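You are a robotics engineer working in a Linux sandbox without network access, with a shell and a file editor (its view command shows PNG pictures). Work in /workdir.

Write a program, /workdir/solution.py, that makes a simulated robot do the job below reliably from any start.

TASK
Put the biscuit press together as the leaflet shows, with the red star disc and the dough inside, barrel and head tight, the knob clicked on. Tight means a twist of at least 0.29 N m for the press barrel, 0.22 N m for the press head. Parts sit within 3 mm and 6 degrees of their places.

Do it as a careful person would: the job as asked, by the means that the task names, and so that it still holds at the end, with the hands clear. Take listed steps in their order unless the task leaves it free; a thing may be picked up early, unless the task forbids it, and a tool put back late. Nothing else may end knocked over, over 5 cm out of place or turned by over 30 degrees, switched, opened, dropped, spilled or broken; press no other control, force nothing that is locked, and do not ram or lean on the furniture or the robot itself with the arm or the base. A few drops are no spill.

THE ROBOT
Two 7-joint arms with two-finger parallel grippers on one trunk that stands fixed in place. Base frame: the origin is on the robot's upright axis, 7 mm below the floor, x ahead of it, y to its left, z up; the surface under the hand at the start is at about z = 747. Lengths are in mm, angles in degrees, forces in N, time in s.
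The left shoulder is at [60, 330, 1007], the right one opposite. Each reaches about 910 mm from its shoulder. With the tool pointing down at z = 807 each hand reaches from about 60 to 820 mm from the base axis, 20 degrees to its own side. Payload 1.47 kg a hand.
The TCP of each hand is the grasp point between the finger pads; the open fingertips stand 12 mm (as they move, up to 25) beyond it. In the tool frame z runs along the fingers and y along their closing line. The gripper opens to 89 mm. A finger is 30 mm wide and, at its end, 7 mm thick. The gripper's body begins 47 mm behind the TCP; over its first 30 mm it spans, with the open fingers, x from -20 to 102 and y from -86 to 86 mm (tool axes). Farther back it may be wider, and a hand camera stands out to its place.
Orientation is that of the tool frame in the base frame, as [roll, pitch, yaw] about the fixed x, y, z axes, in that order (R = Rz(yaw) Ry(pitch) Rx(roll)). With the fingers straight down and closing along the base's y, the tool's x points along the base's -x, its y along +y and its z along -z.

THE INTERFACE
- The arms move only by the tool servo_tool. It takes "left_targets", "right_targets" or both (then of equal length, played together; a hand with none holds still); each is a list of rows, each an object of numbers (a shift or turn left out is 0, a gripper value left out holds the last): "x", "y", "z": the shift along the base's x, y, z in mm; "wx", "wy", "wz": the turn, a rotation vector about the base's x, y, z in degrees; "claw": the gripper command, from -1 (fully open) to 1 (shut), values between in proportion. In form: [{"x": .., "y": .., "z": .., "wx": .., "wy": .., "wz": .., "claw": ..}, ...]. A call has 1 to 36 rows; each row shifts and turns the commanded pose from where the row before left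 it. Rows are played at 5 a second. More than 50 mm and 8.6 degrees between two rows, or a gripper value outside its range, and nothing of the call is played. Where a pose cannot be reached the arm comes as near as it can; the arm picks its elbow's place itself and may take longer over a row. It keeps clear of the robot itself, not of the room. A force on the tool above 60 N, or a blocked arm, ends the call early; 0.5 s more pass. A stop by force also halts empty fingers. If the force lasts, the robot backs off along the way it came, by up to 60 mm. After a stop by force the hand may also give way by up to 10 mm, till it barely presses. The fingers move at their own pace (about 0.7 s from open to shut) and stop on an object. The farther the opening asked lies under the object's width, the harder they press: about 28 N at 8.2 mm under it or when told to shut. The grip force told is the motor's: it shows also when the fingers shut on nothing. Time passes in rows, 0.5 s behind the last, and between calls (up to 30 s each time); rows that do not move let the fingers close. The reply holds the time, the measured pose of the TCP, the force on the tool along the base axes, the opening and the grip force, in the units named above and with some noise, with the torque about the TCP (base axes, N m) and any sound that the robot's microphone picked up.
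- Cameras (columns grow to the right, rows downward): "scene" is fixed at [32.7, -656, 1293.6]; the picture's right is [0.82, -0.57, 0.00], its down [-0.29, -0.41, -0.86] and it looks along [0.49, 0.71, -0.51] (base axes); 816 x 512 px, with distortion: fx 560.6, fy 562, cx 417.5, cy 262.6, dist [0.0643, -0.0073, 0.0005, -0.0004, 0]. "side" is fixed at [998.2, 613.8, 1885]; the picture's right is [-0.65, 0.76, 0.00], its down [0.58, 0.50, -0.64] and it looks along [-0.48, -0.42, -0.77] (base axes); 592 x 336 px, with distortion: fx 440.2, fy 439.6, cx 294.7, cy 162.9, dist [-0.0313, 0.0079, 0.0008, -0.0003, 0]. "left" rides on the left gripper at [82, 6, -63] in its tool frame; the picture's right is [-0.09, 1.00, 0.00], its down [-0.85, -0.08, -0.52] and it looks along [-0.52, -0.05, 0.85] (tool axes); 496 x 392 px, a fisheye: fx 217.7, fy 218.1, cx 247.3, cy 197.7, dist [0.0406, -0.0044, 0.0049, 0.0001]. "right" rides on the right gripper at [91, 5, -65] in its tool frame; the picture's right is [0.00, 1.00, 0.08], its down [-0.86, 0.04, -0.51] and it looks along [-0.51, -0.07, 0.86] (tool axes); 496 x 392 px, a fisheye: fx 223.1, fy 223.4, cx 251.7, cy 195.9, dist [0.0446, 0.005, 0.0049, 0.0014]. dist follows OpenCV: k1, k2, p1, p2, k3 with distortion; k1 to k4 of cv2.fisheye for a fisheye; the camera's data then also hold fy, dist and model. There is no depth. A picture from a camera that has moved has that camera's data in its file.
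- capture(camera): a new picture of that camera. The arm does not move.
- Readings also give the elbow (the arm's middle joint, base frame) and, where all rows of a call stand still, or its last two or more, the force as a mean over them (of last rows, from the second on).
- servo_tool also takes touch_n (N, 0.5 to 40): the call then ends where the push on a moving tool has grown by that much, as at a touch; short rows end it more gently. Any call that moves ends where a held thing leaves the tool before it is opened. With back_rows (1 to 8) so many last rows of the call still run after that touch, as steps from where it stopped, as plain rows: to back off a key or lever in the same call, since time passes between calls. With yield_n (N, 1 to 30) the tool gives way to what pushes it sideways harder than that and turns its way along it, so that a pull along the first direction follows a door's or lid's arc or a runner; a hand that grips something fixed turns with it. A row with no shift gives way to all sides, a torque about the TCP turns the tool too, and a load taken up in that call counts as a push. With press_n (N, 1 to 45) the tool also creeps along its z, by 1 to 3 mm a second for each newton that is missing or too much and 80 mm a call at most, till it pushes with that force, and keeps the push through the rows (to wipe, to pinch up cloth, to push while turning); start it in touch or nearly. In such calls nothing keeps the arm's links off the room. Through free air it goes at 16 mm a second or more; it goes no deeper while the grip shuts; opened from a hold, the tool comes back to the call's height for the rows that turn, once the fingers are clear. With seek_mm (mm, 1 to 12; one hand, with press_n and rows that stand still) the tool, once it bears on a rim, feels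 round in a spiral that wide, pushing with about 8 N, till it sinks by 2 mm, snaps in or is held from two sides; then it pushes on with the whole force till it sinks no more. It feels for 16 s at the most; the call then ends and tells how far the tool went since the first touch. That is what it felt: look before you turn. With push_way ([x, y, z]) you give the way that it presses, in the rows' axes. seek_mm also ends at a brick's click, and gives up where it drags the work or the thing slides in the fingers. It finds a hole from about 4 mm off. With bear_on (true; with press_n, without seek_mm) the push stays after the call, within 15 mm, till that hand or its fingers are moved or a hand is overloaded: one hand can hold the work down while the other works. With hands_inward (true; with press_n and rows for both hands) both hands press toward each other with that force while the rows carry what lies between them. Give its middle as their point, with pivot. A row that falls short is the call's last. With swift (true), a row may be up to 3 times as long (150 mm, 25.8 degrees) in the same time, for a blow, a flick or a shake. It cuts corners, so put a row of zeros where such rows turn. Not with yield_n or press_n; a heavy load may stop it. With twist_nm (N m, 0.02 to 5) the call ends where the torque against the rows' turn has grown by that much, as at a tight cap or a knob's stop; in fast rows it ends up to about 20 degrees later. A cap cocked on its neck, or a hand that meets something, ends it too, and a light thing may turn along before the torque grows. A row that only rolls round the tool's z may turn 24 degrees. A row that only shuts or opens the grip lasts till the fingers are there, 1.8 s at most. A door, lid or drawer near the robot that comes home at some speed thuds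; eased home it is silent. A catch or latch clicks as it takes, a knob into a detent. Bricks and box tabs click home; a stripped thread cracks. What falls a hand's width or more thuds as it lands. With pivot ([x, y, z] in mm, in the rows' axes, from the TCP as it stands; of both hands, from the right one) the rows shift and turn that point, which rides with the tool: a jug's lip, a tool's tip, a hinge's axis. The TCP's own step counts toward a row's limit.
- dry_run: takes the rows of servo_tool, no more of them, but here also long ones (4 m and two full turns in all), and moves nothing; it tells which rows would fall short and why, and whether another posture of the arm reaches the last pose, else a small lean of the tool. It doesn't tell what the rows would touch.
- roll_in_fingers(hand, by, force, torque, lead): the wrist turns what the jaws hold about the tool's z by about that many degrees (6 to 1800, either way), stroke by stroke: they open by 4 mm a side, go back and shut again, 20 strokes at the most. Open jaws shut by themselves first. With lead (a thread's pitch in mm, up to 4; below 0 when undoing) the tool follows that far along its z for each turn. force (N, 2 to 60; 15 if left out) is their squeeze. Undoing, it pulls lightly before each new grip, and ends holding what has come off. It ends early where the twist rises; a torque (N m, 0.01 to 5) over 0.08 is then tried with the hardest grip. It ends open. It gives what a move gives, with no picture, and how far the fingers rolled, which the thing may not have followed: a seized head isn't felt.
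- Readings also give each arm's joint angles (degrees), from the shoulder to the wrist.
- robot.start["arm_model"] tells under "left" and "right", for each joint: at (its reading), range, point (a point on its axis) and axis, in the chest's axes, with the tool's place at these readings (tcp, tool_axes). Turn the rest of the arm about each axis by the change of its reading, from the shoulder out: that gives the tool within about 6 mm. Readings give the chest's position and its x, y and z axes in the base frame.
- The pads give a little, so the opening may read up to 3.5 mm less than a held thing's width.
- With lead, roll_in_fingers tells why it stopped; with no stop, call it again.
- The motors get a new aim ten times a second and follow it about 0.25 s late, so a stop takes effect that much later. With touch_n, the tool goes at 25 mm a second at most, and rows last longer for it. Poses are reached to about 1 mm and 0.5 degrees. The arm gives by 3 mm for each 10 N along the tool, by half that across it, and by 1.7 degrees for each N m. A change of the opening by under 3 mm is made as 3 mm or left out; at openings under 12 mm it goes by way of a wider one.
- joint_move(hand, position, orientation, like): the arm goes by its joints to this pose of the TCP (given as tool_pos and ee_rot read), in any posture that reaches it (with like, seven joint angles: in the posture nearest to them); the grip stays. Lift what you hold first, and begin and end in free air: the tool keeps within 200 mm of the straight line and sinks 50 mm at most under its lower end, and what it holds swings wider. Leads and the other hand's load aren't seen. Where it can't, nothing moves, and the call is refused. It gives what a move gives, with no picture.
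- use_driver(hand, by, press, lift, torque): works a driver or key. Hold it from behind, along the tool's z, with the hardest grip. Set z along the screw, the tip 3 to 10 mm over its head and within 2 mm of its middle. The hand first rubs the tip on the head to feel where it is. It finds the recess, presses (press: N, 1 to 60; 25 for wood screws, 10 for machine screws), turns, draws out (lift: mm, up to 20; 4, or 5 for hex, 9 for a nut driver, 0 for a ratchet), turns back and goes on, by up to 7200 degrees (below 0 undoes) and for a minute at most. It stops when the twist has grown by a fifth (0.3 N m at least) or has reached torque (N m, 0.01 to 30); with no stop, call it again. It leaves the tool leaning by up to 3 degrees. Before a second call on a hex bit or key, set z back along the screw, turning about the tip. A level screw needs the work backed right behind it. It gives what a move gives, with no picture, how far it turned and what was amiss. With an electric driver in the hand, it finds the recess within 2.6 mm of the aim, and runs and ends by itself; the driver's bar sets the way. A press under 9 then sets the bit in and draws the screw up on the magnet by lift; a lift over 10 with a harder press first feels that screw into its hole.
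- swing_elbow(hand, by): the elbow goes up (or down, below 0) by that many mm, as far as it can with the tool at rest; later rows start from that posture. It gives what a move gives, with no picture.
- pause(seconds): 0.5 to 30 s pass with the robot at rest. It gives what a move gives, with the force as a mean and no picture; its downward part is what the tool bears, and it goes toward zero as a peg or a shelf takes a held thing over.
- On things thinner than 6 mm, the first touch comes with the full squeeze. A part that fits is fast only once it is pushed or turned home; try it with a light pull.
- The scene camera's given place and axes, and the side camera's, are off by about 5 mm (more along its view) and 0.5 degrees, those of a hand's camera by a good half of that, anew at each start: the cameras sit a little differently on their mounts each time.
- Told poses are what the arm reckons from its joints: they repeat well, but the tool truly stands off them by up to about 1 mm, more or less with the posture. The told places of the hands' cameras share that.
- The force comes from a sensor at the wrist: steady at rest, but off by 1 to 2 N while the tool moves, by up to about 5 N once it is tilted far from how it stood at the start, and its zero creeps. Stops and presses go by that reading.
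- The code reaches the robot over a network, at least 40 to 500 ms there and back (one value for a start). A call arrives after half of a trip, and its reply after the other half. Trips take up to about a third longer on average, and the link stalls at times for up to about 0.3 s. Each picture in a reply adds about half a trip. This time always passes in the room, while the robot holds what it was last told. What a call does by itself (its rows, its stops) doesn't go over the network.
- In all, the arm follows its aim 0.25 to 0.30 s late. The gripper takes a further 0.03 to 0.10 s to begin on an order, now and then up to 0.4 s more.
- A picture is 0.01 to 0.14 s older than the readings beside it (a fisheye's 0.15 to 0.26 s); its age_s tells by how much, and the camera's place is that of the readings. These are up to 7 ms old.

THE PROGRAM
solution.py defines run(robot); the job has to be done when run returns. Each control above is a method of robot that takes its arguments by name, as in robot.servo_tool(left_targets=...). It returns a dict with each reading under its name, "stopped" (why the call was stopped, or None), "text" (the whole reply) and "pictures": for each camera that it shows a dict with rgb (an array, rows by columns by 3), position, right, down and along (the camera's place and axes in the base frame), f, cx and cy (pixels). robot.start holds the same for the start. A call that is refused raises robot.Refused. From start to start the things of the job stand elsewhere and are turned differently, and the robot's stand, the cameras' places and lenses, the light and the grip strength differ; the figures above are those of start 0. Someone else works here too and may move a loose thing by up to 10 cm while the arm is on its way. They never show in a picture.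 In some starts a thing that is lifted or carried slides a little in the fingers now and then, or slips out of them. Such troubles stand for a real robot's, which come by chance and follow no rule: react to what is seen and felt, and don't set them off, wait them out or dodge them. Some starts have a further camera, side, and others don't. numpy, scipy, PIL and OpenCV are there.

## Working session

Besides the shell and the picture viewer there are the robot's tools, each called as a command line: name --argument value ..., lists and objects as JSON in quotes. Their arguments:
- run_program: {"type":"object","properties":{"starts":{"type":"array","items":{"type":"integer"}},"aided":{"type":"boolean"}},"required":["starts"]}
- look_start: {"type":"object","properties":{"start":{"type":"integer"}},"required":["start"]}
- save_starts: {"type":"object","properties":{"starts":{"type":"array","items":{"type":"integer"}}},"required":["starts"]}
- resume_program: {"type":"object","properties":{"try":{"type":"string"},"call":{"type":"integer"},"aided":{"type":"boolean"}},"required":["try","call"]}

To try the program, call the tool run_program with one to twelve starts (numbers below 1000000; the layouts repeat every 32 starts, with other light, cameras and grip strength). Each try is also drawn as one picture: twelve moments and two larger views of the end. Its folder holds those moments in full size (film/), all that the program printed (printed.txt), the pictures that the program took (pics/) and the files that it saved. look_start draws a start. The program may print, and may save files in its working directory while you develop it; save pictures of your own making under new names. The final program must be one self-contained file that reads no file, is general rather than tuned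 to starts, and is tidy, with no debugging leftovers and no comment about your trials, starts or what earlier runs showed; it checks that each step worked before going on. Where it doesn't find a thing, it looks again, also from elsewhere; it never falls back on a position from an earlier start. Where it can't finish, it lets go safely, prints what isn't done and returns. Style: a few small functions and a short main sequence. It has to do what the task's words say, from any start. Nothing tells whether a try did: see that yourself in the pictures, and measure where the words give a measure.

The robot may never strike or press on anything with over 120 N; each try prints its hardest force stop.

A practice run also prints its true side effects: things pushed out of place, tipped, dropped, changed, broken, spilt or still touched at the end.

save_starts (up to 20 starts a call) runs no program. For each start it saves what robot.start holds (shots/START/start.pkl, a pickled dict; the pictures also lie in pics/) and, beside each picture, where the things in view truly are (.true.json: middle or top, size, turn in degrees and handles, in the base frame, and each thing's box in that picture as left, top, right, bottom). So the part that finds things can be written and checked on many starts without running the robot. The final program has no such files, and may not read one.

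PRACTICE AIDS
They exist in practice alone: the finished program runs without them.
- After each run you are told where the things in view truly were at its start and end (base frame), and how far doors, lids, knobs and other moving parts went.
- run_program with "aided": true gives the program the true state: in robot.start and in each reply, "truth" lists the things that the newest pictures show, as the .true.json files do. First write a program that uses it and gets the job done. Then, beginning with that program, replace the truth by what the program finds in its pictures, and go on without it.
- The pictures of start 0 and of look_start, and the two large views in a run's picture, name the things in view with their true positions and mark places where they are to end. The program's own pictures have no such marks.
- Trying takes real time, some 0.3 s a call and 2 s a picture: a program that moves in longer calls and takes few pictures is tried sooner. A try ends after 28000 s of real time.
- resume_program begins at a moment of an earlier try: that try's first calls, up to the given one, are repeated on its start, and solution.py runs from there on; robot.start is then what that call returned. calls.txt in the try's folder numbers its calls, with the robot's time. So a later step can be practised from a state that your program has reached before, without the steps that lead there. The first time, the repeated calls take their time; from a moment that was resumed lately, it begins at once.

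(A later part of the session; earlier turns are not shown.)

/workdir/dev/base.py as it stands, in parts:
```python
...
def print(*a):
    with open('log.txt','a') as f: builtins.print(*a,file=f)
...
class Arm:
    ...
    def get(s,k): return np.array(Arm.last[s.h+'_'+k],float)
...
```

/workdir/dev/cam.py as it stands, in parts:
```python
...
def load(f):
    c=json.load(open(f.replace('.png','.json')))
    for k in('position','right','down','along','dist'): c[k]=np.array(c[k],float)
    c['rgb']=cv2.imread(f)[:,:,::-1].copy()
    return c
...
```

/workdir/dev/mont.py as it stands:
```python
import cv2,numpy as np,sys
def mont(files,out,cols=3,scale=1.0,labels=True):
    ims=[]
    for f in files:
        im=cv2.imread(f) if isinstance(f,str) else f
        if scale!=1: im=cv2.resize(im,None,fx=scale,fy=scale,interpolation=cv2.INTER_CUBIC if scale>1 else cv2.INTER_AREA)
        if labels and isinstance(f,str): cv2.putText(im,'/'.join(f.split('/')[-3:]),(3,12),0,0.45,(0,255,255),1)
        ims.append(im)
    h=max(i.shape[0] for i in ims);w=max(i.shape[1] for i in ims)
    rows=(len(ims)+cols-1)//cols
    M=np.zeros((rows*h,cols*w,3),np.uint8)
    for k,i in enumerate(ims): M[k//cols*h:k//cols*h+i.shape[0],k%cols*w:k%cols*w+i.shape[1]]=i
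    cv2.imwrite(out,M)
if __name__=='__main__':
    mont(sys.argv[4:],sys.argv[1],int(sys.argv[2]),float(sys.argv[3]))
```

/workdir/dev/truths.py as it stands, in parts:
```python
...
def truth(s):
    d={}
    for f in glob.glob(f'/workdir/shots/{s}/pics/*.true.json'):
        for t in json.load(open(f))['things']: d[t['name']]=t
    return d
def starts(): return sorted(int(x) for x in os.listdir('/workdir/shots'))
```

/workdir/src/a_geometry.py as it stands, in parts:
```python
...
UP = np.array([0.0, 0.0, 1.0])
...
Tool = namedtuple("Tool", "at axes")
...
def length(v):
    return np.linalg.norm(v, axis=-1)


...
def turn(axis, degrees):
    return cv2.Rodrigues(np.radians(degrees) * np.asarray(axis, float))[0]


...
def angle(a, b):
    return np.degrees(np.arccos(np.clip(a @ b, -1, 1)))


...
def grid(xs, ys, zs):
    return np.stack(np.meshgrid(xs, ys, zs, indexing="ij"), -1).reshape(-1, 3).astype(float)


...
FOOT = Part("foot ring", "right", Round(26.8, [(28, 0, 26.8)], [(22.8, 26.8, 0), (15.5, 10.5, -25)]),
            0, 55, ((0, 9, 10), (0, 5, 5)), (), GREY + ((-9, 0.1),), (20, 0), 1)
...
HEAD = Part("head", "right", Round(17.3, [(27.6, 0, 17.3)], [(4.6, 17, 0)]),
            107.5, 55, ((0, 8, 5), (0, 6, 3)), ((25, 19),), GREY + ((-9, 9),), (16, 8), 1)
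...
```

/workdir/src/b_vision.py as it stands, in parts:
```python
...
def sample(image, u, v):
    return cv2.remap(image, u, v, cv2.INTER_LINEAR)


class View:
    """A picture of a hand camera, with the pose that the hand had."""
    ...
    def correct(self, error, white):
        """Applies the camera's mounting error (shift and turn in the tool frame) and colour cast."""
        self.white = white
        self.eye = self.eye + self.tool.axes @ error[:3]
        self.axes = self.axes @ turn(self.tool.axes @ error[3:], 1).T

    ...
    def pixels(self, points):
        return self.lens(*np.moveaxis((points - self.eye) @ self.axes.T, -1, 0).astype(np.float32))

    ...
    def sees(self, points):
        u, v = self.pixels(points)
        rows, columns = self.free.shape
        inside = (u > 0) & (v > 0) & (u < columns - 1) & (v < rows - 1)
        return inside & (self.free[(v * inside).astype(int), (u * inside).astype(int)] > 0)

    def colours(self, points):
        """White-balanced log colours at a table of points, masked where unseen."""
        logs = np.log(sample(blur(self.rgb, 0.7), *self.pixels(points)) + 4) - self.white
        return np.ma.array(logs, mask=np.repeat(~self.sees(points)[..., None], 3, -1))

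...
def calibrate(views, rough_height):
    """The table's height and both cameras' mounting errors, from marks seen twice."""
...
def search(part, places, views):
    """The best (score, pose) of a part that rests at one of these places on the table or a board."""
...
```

View /workdir/start0/pics/000_scene.png

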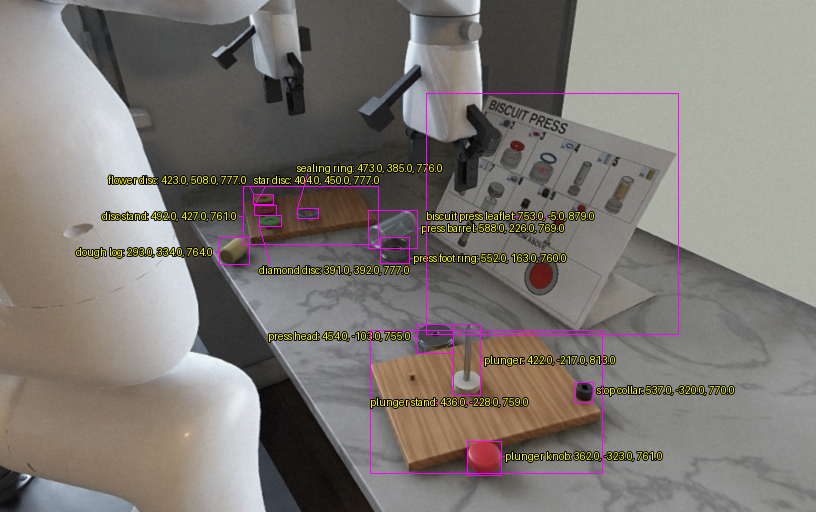

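```bash
cd /workdir && for i in 5 6 7 11 12; do echo "--- e$i"; cat dev/e$i.py; done; ls runs
```

```text
--- e5
def run(robot):
    L=Arm(robot,'left');R=Arm(robot,'right')
    K={h:Chain(robot.start['arm_model'][h]) for h in('left','right')}
    def go(A,p,Rm):
        q=K[A.h].solve(p,Rm); t=Arm.last['time_s']; q0=A.get('joint angles')
        try: A.jm(p,Rm,q)
        except robot.Refused as e: print('refused',e); return
        print(q0,q,A.get('joint angles'),Arm.last['time_s']-t); A.say(); A.rows([{'x':0}])
    go(R,[450,-170,1000],rot([1,0,0],90)@down(90))
    for az,o in ((0,89),(90,89),(90,55),(90,0),(-90,55)):
        go(L,[450,60,1000],down(az)); L.jaws(o); R.pic()
    go(L,[450,250,1000],down(-10)); R.pic()
--- e6
def rel():
    return (T('press barrel')['yaw']-T('press foot ring')['yaw'])%360, T('press foot ring')['yaw'], T('press barrel')['foot_top_z'][0],T('press barrel')['tilt'],C('press foot ring')
def run(robot):
    L=Arm(robot,'left');R=Arm(robot,'right')
    K={h:Chain(MODEL[h]) for h in('left','right')}
    def go(A,p,Rm):
        q=K[A.h].solve(p,Rm); A.jm(p,Rm,q); print(q,A.get('joint angles'))
    f=C('press foot ring'); tz=737; top=T('press barrel')['foot_top_z'][1]
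    Rh=rot(UP,110)@rot([0,1,0],45)@down(0); back=np.array([np.cos(np.radians(110)),np.sin(np.radians(110)),0])
    g=np.array([f[0],f[1],tz+36])+back*13
    L.move(g+back*50+UP*40,Rh,opening=75); L.move(g+back*40); L.move(g,step=10); L.say(); print(L.get('joint angles')); L.jaws(0); L.say('hold'); print(rel())
    go(R,[f[0]-50,f[1]-100,tz+260],down(-25)); R.move([f[0],f[1],top+60],opening=56); R.move([f[0],f[1],top+6]); R.say(); robot.capture(camera='scene'); L.pic()
    print(robot.dry_run(right_targets=[{'wz':10}]*18)['text'][:200]); print(robot.dry_run(right_targets=[{'wz':-10}]*18)['text'][:200])
    for i in range(12):
        R.jaws(0); r=R.rows([{'wz':-15,'z':-0.125}]*6,twist_nm=0.15); R.say(); print(rel())
        if r['stopped']: break
        R.jaws(56); R.rows([{'wz':22.5}]*4)
    for i in range(12):
        R.rows([{'wz':-3},{'x':0},{'x':0}]); R.say(); print(rel(),L.get('moment'),L.get('ft_force'))
        if R.get('moment')[2]>0.4: break
    R.jaws(56); print(rel()); R.by([0,0,60]); L.jaws(75); L.by(back*50); L.by([0,0,100]); print(rel())
--- e7
def rel(a='press head',b='press barrel'):
    return (T(a)['yaw']-T(b)['yaw'])%360, T(b)['yaw'], T(a)['foot_top_z'],T(a)['tilt'],C(a)
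def run(robot):
    L=Arm(robot,'left');R=Arm(robot,'right')
    K={h:Chain(MODEL[h]) for h in('left','right')}
    def go(A,p,Rm):
        q=K[A.h].solve(p,Rm); A.jm(p,Rm,q)
    tz=737
    def top(n): return np.r_[C(n)[:2],T(n)['foot_top_z'][1]]
    go(R,[400,-250,1000],down(-20))
    b=top('press barrel')
    d=top('dough log'); go(L,d+UP*150,down(0)); L.move(d+UP*(24.6-14),opening=50)
    for o in (40,37,34,31): L.jaws(o); L.say(o)
    L.pic(); L.by([0,0,170]); L.say(); L.move(b+UP*80); L.pic(); show('dough log'); L.by([0,0,-60],step=4,touch_n=2); L.say(); L.jaws(44); L.say(); show('dough log'); L.by([0,0,80]); L.pic()
    go(L,[400,250,1000],down(60))
    p=top('plunger'); R.move(p+UP*60,opening=40); R.move(p+UP*3); R.jaws(0); R.say('plunger'); R.pic(); R.by([0,0,150]); R.move(b+UP*115); R.pic(); show('plunger')
    R.by([0,0,-80],step=4,touch_n=2.5); R.say(); show('plunger'); R.jaws(25); R.by([0,0,80]); show('plunger','dough log'); R.pic()
    h=top('press head'); R.move(h+UP*200,down(-70),opening=70); R.move(h+UP*(22-13)); R.jaws(0); R.say('head'); R.pic(); R.by([0,0,220]); p=top('plunger')
    R.move(p+UP*60); R.move(p+UP*22); R.pic(); show('press head'); R.by([0,0,-70],step=4,touch_n=3); R.say(); show('press head','plunger','press barrel'); R.pic()
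    Rh=rot(UP,110)@rot([0,1,0],50)@down(0); back=np.array([np.cos(np.radians(110)),np.sin(np.radians(110)),0])
    g=np.array([b[0],b[1],tz+60])+back*10
    go(L,g+back*120+UP*120,Rh); L.move(g+back*50,opening=65); L.move(g,step=10); L.jaws(0); L.say('hold'); robot.capture(camera='scene')
    R.jaws(64); R.rows([{'wz':20}]*3)
    for i in range(12):
        R.jaws(0); r=R.rows([{'wz':-20,'z':-0.15}]*6,twist_nm=0.12); R.say(); print(rel())
        if r['stopped']: break
        R.jaws(64); R.rows([{'wz':24}]*5)
    for i in range(12):
        R.rows([{'wz':-2},{'x':0},{'x':0}]); R.say(); print(rel(),L.get('moment'),L.get('ft_force'))
        if R.get('moment')[2]>0.33: break
    R.jaws(66); print(rel()); L.jaws(65); L.by(back*50); L.by(back*50+[0,0,100]); R.by([0,0,110]); print(rel()); R.pic(); show('plunger')
    c=top('stop collar'); R.move([c[0],c[1],R.p[2]],opening=40); R.move(c+UP*(25-11)); R.jaws(0); R.say('collar'); R.pic(); R.by([0,0,200]); p=top('plunger')
    R.move(p+UP*60); R.move(p+UP*34); R.pic(); show('stop collar','plunger'); R.by([0,0,-70],step=4,touch_n=3); R.say(); show('stop collar'); R.jaws(35); R.by([0,0,100]); show('stop collar')
    c=top('plunger knob'); R.move([c[0],c[1],R.p[2]],down(-90),opening=55); R.move(c+UP*(24.3-14)); R.jaws(0); R.say('knob'); R.pic(); R.by([0,0,220]); p=top('plunger')
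    R.move(p+UP*70); R.move(p+UP*44); R.pic(); show('plunger knob','plunger'); R.by([0,0,-30],step=2,touch_n=3); R.say(); show('plunger knob','plunger','dough log')
    for i in range(8):
        R.rows([{'z':-1.5},{'x':0},{'x':0}]); R.say(); show('plunger knob')
    R.jaws(50); R.by([0,0,60]); show('plunger knob','plunger','dough log'); robot.capture(camera='scene')
--- e11
def run(robot):
    L=Arm(robot,'left');R=Arm(robot,'right')
    def top(n): return np.r_[C(n)[:2],T(n)['foot_top_z'][1]]
    def st(t): print(t,'slip',round(C('plunger')[2]-L.p[2],1),'in',C('plunger knob')[2]-C('plunger')[2],'tilt',T('plunger')['tilt'],R.p,L.p,R.get('ft_force'),L.get('ft_force'),L.get('moment'),L.get('opening'),L.get('gripper_force'),R.extra(),Arm.last['stopped'])
    p=top('plunger'); R.move(p+UP*70,opening=30); R.move(p+UP*10); R.jaws(0); L.jaws(20); L.jaws(6.5); L.jaws(6.5); L.say(); R.jaws(30); R.by([0,0,70])
    c=top('plunger knob'); R.move(c+UP*200,opening=55,step=48);  R.move(top('plunger knob')+UP*(24.3-14)); R.jaws(0); show('plunger knob'); R.by([0,0,260])
    p=top('plunger'); R.move(p+UP*70); R.move(p+UP*44); R.by([0,0,-30],step=2,touch_n=3); print('in',T('plunger')['foot_top_z'][1]-T('plunger knob')['foot_top_z'][0])
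    R.jaws(55); R.by([0,0,25]); R.jaws(0); R.by([0,0,-20],step=2,touch_n=3); p=R.p
    st(0)
    for D in range(16):
        R.rows([{'z':-4},{'x':0},{'x':0}]); st(D*4+4)
        if R.extra() or C('plunger')[2]-L.p[2]<-12: break
--- e12
def run(robot):
    L=Arm(robot,'left');R=Arm(robot,'right')
    def st(t): print(t,'t',Arm.last['time_s'],'slip',round(C('plunger')[2]-L.p[2],1),'in',C('plunger knob')[2]-C('plunger')[2],'tilt',T('plunger')['tilt'],R.p,L.p,R.get('ft_force'),L.get('ft_force'),L.get('moment'),L.get('opening'),L.get('gripper_force'),R.extra(),Arm.last['stopped'])
    st(0)
    for D in (10,15,20,25,30,35):
        R.rows([{'z':(150-D)/4}]*4+[{'x':0},{'z':-150},{'x':0}],swift=True); st(D)
        if R.extra() or C('plunger')[2]-L.p[2]<-20: break
        R.rows([{'z':D},{'x':0}])
003_start0
004_start12
005_start12
006_start12
007_start12
008_start9
009_start12
010_start12
011_start12
012_start12
013_start12
013_start19
013_start44
013_start6
014_start102
014_start108
014_start28
014_start38
014_start44
014_start51
014_start6
014_start70
014_start76
014_start83
015_start6
016_start6
017_start6
018_start6
019_start6
020_start6
021_start6
022_start6
023_start6
024_start108
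024_start32
024_start35
024_start36
024_start39
024_start48
024_start51
024_start52
024_start55
024_start58
024_start62
024_start63
```

```bash
cd /workdir && cat dev/truths.py; python3 - <<'E'
import pickle
d=pickle.load(open('shots/0/start.pkl','rb'))
print({k:(v if k not in('pictures','text') else '...') for k,v in d.items()})
print({k:v for k,v in d['pictures']['left'].items() if k!='rgb'})
E
```

```text
import json,glob,os
def truth(s):
    d={}
    for f in glob.glob(f'/workdir/shots/{s}/pics/*.true.json'):
        for t in json.load(open(f))['things']: d[t['name']]=t
    return d
def starts(): return sorted(int(x) for x in os.listdir('/workdir/shots'))
{'stopped': None, 'text': '...', 'time_s': 0.0, 'left_tool_pos': [426.3, 321.8, 1031.8], 'left_ee_rot': [179.9, -0.1, -179.9], 'left_ft_force': [0.0, 0.0, 0.0], 'left_moment': [0.0, 0.0, 0.0], 'left_opening': 88.8, 'left_gripper_force': 0.0, 'left_joint angles': [-61.2, -36.7, 48.2, 126.3, 26.7, 81.3, 156.3], 'left_elbow': [23.0, 182.1, 1263.0], 'right_tool_pos': [447.3, -119.5, 1039.1], 'right_ee_rot': [-180.0, 0.0, 179.8], 'right_ft_force': [0.0, 0.0, 0.0], 'right_moment': [0.0, 0.0, 0.0], 'right_opening': 88.8, 'right_gripper_force': 0.1, 'right_joint angles': [40.6, -7.6, -11.3, 113.2, -1.5, 74.3, -150.1], 'right_elbow': [76.1, -330.1, 1304.0], 'chest position': [-0.1, 0.1, 1007.0], 'chest axes': [[1.0, -0.0003, 0.0], [0.0003, 1.0, 0.0], [0.0, 0.0, 1.0]], 'pictures': '...', 'arm_model': {'left': {'at': [-61.19, -36.73, 48.18, 126.3, 26.72, 81.26, 156.33], 'range': [[-175.0, 175.0], [-116.0, 118.0], [-175.0, 175.0], [-3.0, 181.0], [-175.0, 175.0], [-95.0, 178.0], [-175.0, 175.0]], 'point': [[60.0, 330.0, 0.0], [60.0, 330.0, 0.0], [-24.4, 176.5, 234.8], [23.4, 182.2, 255.8], [356.9, 290.9, 271.7], [356.9, 290.9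, 271.7], [426.3, 321.6, 174.6]], 'axis': [[0.0, 0.0, -1.0], [-0.8762, 0.4819, 0.0], [0.2882, 0.524, -0.8015], [-0.2965, 0.8447, 0.4457], [-0.9044, -0.3982, 0.1531], [-0.4028, 0.9153, 0.0016], [0.0016, -0.001, 1.0]], 'slides': [False, False, False, False, False, False, False], 'tcp': [426.1, 321.7, 24.8], 'tool_axes': [[-1.0, -0.0015, 0.0016], [-0.0015, 1.0, 0.001], [-0.0016, 0.001, -1.0]]}, 'right': {'at': [40.56, -7.56, -11.28, 113.18, -1.51, 74.26, -150.07], 'range': [[-175.0, 175.0], [-116.0, 118.0], [-175.0, 175.0], [-3.0, 181.0], [-175.0, 175.0], [-95.0, 178.0], [-175.0, 175.0]], 'point': [[60.0, -330.0, 0.0], [60.0, -330.0, 0.0], [30.7, -355.1, 290.5], [76.2, -329.7, 297.2], [381.5, -157.2, 278.8], [381.5, -157.2, 278.8], [447.4, -119.5, 181.8]], 'axis': [[0.0, 0.0, 1.0], [-0.6502, 0.7597, 0.0], [-0.1, -0.0856, 0.9913], [-0.4904, 0.8711, 0.0257], [0.8352, 0.4782, -0.2715], [-0.4968, 0.8679, 0.0004], [-0.0005, 0.0002, -1.0]], 'slides': [False, False, False, False, False, False, False], 'tcp': [447.3, -119.4, 32.0], 'tool_axes': [[-1.0, 0.0024, 0.0005], [0.0024, 1.0, 0.0002], [-0.0005, 0.0002, -1.0]]}}}
{'position': array([ 344. ,  327.2, 1096. ]), 'right': array([ 9.300e-02,  9.956e-01, -6.000e-04]), 'down': array([ 0.8485, -0.0789,  0.5234]), 'along': array([ 0.521 , -0.0492, -0.8522]), 'f': 217.7, 'cx': 247.3, 'cy': 197.7, 'fy': 218.1, 'dist': array([ 0.0406, -0.0044,  0.0049,  0.0001]), 'model': 'fisheye', 'age_s': 0.175}
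```

```bash
cd /workdir && python3 - <<'E'
import pickle,sys
sys.path.insert(0,'dev')
from mont import mont
d=pickle.load(open('data/32.pkl','rb'))
mont([v['rgb'][:,:,::-1].copy() for v in d['views']],'v/s.png',4,0.8)
for k,t in d['truth'].items(): print(k,{a:b for a,b in t.items() if a not in('name','box')})
E
```

```text
press foot ring {'centre': [552.0, 162.0, 760.0], 'size': [56.0, 56.0, 27.0], 'yaw': 147.0, 'tilt': 0, 'foot_top_z': [747.0, 774.0]}
star disc {'centre': [404.0, 450.0, 777.0], 'size': [45.0, 45.0, 3.0], 'yaw': 91.0, 'tilt': 0, 'foot_top_z': [776.0, 779.0]}
sealing ring {'centre': [473.0, 385.0, 776.0], 'size': [45.0, 45.0, 4.0], 'yaw': 90.0, 'tilt': 0, 'foot_top_z': [774.0, 778.0]}
dough log {'centre': [297.0, 336.0, 764.0], 'size': [35.0, 35.0, 53.0], 'yaw': 128.0, 'tilt': 90, 'foot_top_z': [740.0, 788.0]}
plunger {'centre': [422.0, -217.0, 813.0], 'size': [38.0, 38.0, 102.0], 'yaw': 36.0, 'tilt': 0, 'foot_top_z': [762.0, 864.0]}
stop collar {'centre': [537.0, -320.0, 770.0], 'size': [21.0, 21.0, 15.0], 'yaw': -61.0, 'tilt': 0, 'foot_top_z': [762.0, 778.0]}
press barrel {'centre': [585.0, 225.0, 769.0], 'size': [45.0, 45.0, 101.0], 'yaw': -77.0, 'tilt': 90, 'foot_top_z': [738.0, 801.0]}
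press head {'centre': [454.0, -103.0, 755.0], 'size': [55.0, 55.0, 17.0], 'yaw': -13.0, 'tilt': 0, 'foot_top_z': [747.0, 764.0]}
plunger knob {'centre': [362.0, -323.0, 761.0], 'size': [39.0, 39.0, 28.0], 'yaw': 165.0, 'tilt': 0, 'foot_top_z': [747.0, 775.0]}
diamond disc {'centre': [391.0, 392.0, 777.0], 'size': [45.0, 45.0, 3.0], 'yaw': -105.0, 'tilt': 0, 'foot_top_z': [776.0, 779.0]}
disc stand {'centre': [492.0, 427.0, 761.0], 'size': [190.0, 266.0, 29.0], 'yaw': -105.0, 'tilt': 0, 'foot_top_z': [747.0, 776.0]}
flower disc {'centre': [423.0, 508.0, 777.0], 'size': [45.0, 45.0, 3.0], 'yaw': -105.0, 'tilt': 0, 'foot_top_z': [776.0, 779.0]}
plunger stand {'centre': [436.0, -228.0, 759.0], 'size': [183.0, 260.0, 25.0], 'yaw': -106.0, 'tilt': 0, 'foot_top_z': [747.0, 772.0]}
biscuit press leaflet {'centre': [753.0, -5.0, 879.0], 'size': [420.0, 193.0, 265.0], 'yaw': -91.0, 'tilt': 0, 'foot_top_z': [747.0, 1012.0]}
```

View /workdir/v/s.png

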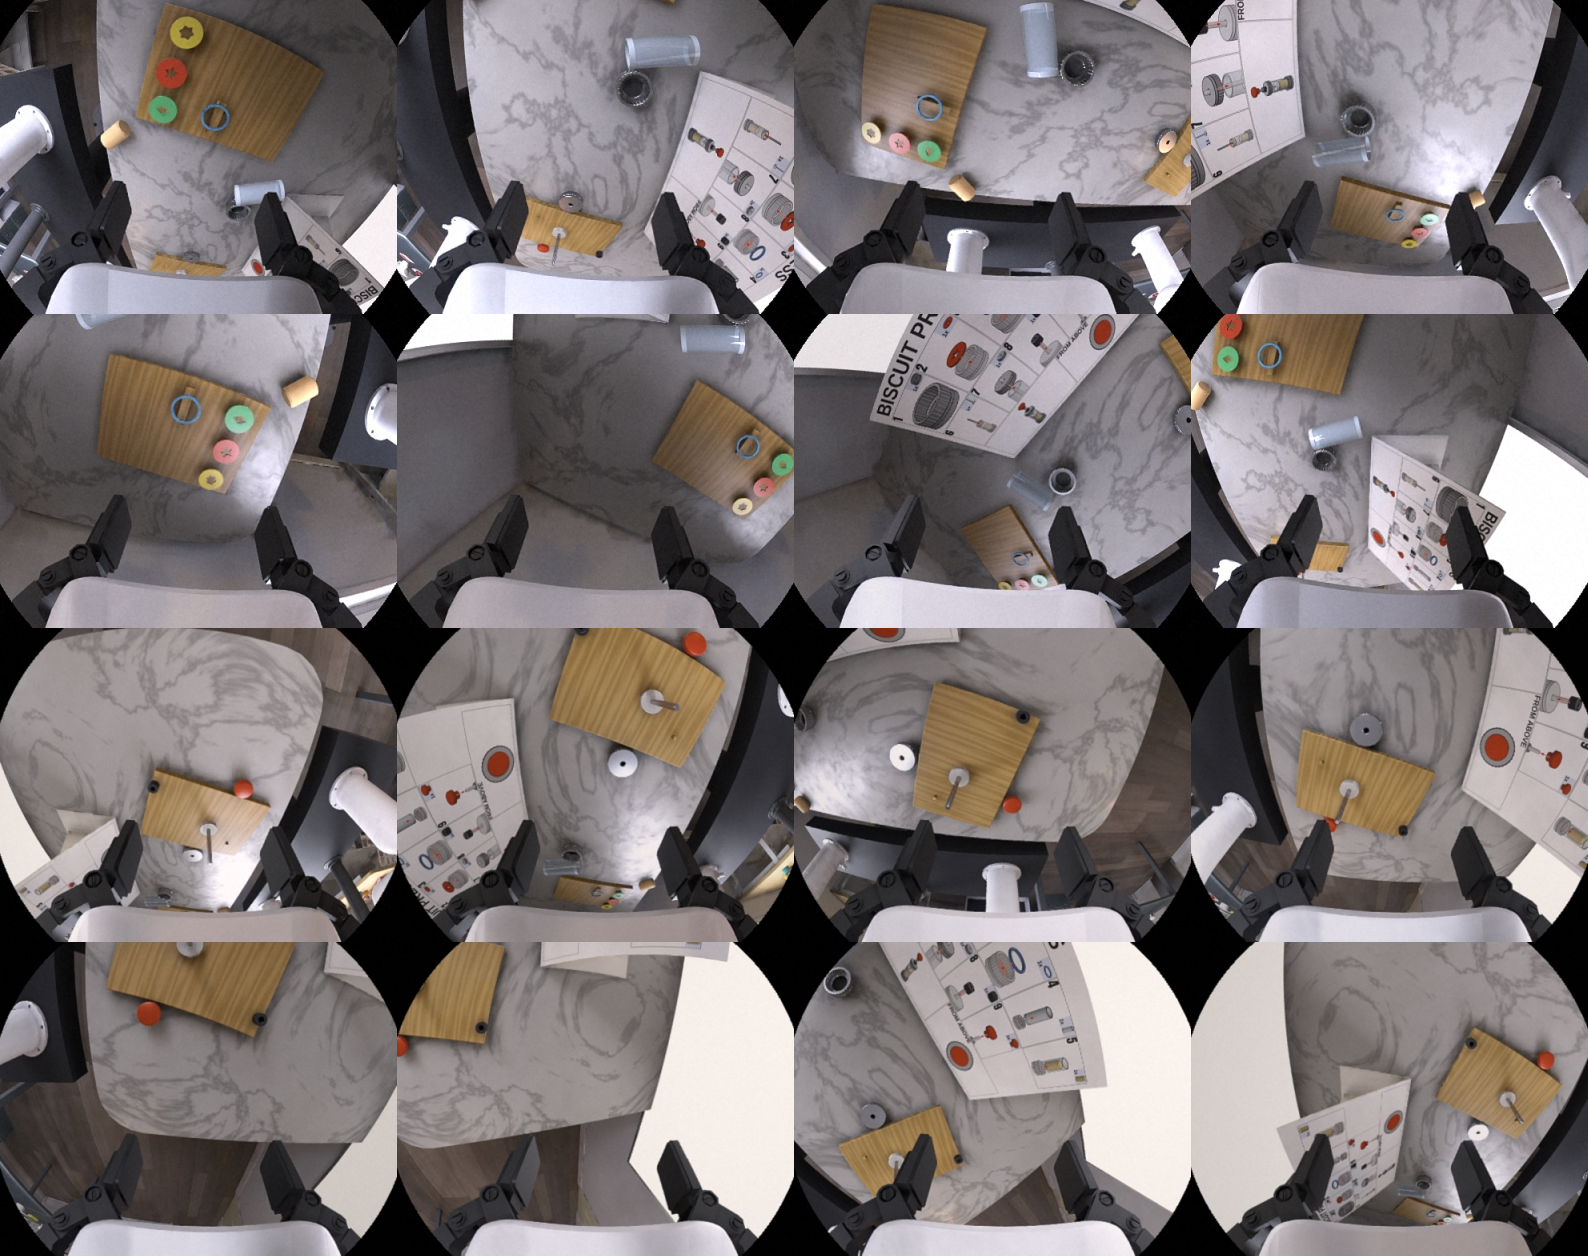

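```bash
cd /workdir && export OMP_NUM_THREADS=1 && cat > dev/lib.py <<'E'
import pickle,glob,time,sys,warnings,os
exec(open('/workdir/src/a_geometry.py').read()+open('/workdir/src/b_vision.py').read())
np.set_printoptions(precision=1,suppress=True,linewidth=200)
TN={'foot ring':'press foot ring','barrel':'press barrel','dough':'dough log','head':'press head','collar':'stop collar','knob':'plunger knob'}
def loadv(f):
    d=pickle.load(open(f,'rb')); tr=d['truth']
    V=[View(c,c['hand'],Tool(c['p'],c['R']),c['o']) for c in d['views']]
    if 'cal' not in d:
        d['cal']=calibrate(V,740); pickle.dump(d,open(f,'wb'))
    tz,err=d['cal']
    top=grid(np.arange(420,800,10),np.arange(-500,500,10),[tz])[None]
    white={h:np.ma.median(np.ma.concatenate([(lambda c:c-c[:,1:2])(v.colours(top)[0]) for v in V if v.hand==h]),0).data for h in err}
    for v in V: v.correct(err[v.hand],white[v.hand])
    return V,tz,tr
E
cat > dev/t3.py <<'E'
from lib import *
for f in sorted(glob.glob('data/*.pkl'))[int(sys.argv[1])::2]:
    V,tz,tr=loadv(f); t=time.time()
    L=tr['biscuit press leaflet']; found=[np.array(tr[n]['centre']) for n in('star disc','plunger knob','sealing ring','dough log')]
    for part in (FOOT,HEAD):
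        T=tr[TN.get(part.name,part.name)]
        ys=np.arange(-300,400,6) if part is FOOT else np.arange(-60,640,6)*(1 if part.hand=='left' else -1)
        W=[v for v in V if part is FOOT or v.hand==part.hand]
        P=grid(np.arange(240,880,6),ys,[tz]); q=(P-L['centre'])@turn(UP,L['yaw']); P=P[(abs(q[:,0])>210)|(abs(q[:,1])>96)]
        for g in found: P=P[length((P-g)[:,:2])>28]
        s,p=search(part,P,W); found.append(np.array(T['centre']))
        near=min(tr,key=lambda n:length(p.at-tr[n]['centre']))
        print(f,part.name,round(s,2),p.at-UP*tz,round(angle(p.axis,UP)),near,round(length(p.at-tr[near]['centre'])),flush=True)
E
(python3 dev/t3.py 0 > v/o0.txt & python3 dev/t3.py 1 > v/o1.txt; wait); cat v/o0.txt v/o1.txt
```

```text
data/108.pkl foot ring 0.8 [507.2 -21.5  12.2] 1 press foot ring 2
data/108.pkl head 0.75 [ 469.7 -414.9    6. ] 6 press head 3
data/35.pkl foot ring 0.79 [676.5  10.2  11.1] 1 press foot ring 2
data/35.pkl head 0.89 [ 503.8 -606.4   33.8] 42 stop collar 318
data/39.pkl foot ring 0.85 [306.4 141.1  21.9] 49 diamond disc 113
data/39.pkl head 0.93 [ 317.5 -431.7    7.7] 9 press head 1
data/51.pkl foot ring 0.88 [ 497.2 -124.1   11.7] 1 press foot ring 1
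data/51.pkl head 0.92 [ 531.2 -328.4   21.2] 7 press head 2
data/55.pkl foot ring 0.81 [ 443.9 -198.4   14.9] 2 press foot ring 1
data/55.pkl head 1.0 [ 564.  -530.4   23.9] 33 press head 0
data/62.pkl foot ring 0.82 [539.9  -4.3  12.4] 1 press foot ring 1
data/62.pkl head 1.02 [ 520.  -632.4   17.4] 38 plunger 227
data/32.pkl foot ring 0.83 [552.8 162.2  12. ] 1 press foot ring 1
data/32.pkl head 1.24 [ 454.3 -101.8    8.5] 1 press head 2
data/36.pkl foot ring 0.99 [462.6 168.8  12.9] 1 press foot ring 1
data/36.pkl head 0.95 [ 322.5 -275.5   18.9] 22 press head 1
data/48.pkl foot ring 0.8 [ 660.8 -105.2   12. ] 1 press foot ring 2
data/48.pkl head 0.94 [ 678.3 -358.    19.3] 24 press head 1
data/52.pkl foot ring 0.8 [531.4 170.2  11.3] 2 press foot ring 3
data/52.pkl head 1.12 [ 345.6 -163.2   23.6] 1 press head 1
data/58.pkl foot ring 0.78 [563.9  66.7  12. ] 0 press foot ring 2
data/58.pkl head 0.94 [ 592.6 -297.3   16.9] 20 press head 2
data/63.pkl foot ring 1.05 [417.1 287.8  12.5] 1 press foot ring 1
data/63.pkl head 1.31 [ 253.3 -105.1   19.7] 51 plunger knob 111
```

```bash
cd /workdir && export OMP_NUM_THREADS=1 && python3 - <<'E'
import sys
sys.path.insert(0,'dev')
from truths import *
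for s in starts():
    t=truth(s)
    g=lambda n:('%4d %4d'%tuple(t[n]['centre'][:2]) if n in t else '   ?    ?')
    print('%2d'%s,'|'.join(g(n) for n in('disc stand','plunger stand','biscuit press leaflet','press foot ring','press barrel','dough log','plunger','press head','stop collar','plunger knob')),t['biscuit press leaflet']['yaw'])
E
cat > dev/t4.py <<'E'
from lib import *
from mont import mont
ims=[]
for f in sorted(glob.glob('data/*.pkl')):
    V,tz,tr=loadv(f)
    xs=np.arange(1200,100,-4);ys=np.arange(1000,-1000,-4)
    P=grid(xs,ys,[tz]).reshape(len(xs),-1,3)
    best=np.full(P.shape[:2],1e9);im=np.zeros(P.shape,np.uint8)
    for v in V:
        d=np.where(v.sees(P),length(P-v.eye),1e9); c=sample(v.rgb,*v.pixels(P)); im[d<best]=c[d<best]; best=np.minimum(best,d)
    im=im[:,:,::-1].copy()
    for y in range(-800,801,200): cv2.line(im,((1000-y)//4,0),((1000-y)//4,300),(0,255,0),1)
    for x in range(200,1200,200): cv2.line(im,(0,(1200-x)//4),(500,(1200-x)//4),(0,255,0),1)
    cv2.putText(im,f[5:-4],(3,15),0,.6,(0,255,255),2); ims.append(im)
mont(ims,'v/s.png',3)
E
python3 dev/t4.py
```

```text
 0  492  427| 436 -228| 753   -5| 552  163| 588  226| 293  334| 422 -217| 454 -103| 537 -320| 362 -323 -91.0
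 1  432  348| 426 -313| 739  -30| 342    7| 540  320| 493  409| 446 -152| 516 -382| 326 -323| 325 -249 -79.0
 2  366  328| 418 -323| 702  -42| 482    7| 472  403| 384  148| 547 -324| 462 -307| 457 -430| 366 -206 -94.0Traceback (most recent call last):
  File "<stdin>", line 7, in <module>
KeyError: 'biscuit press leaflet'
```

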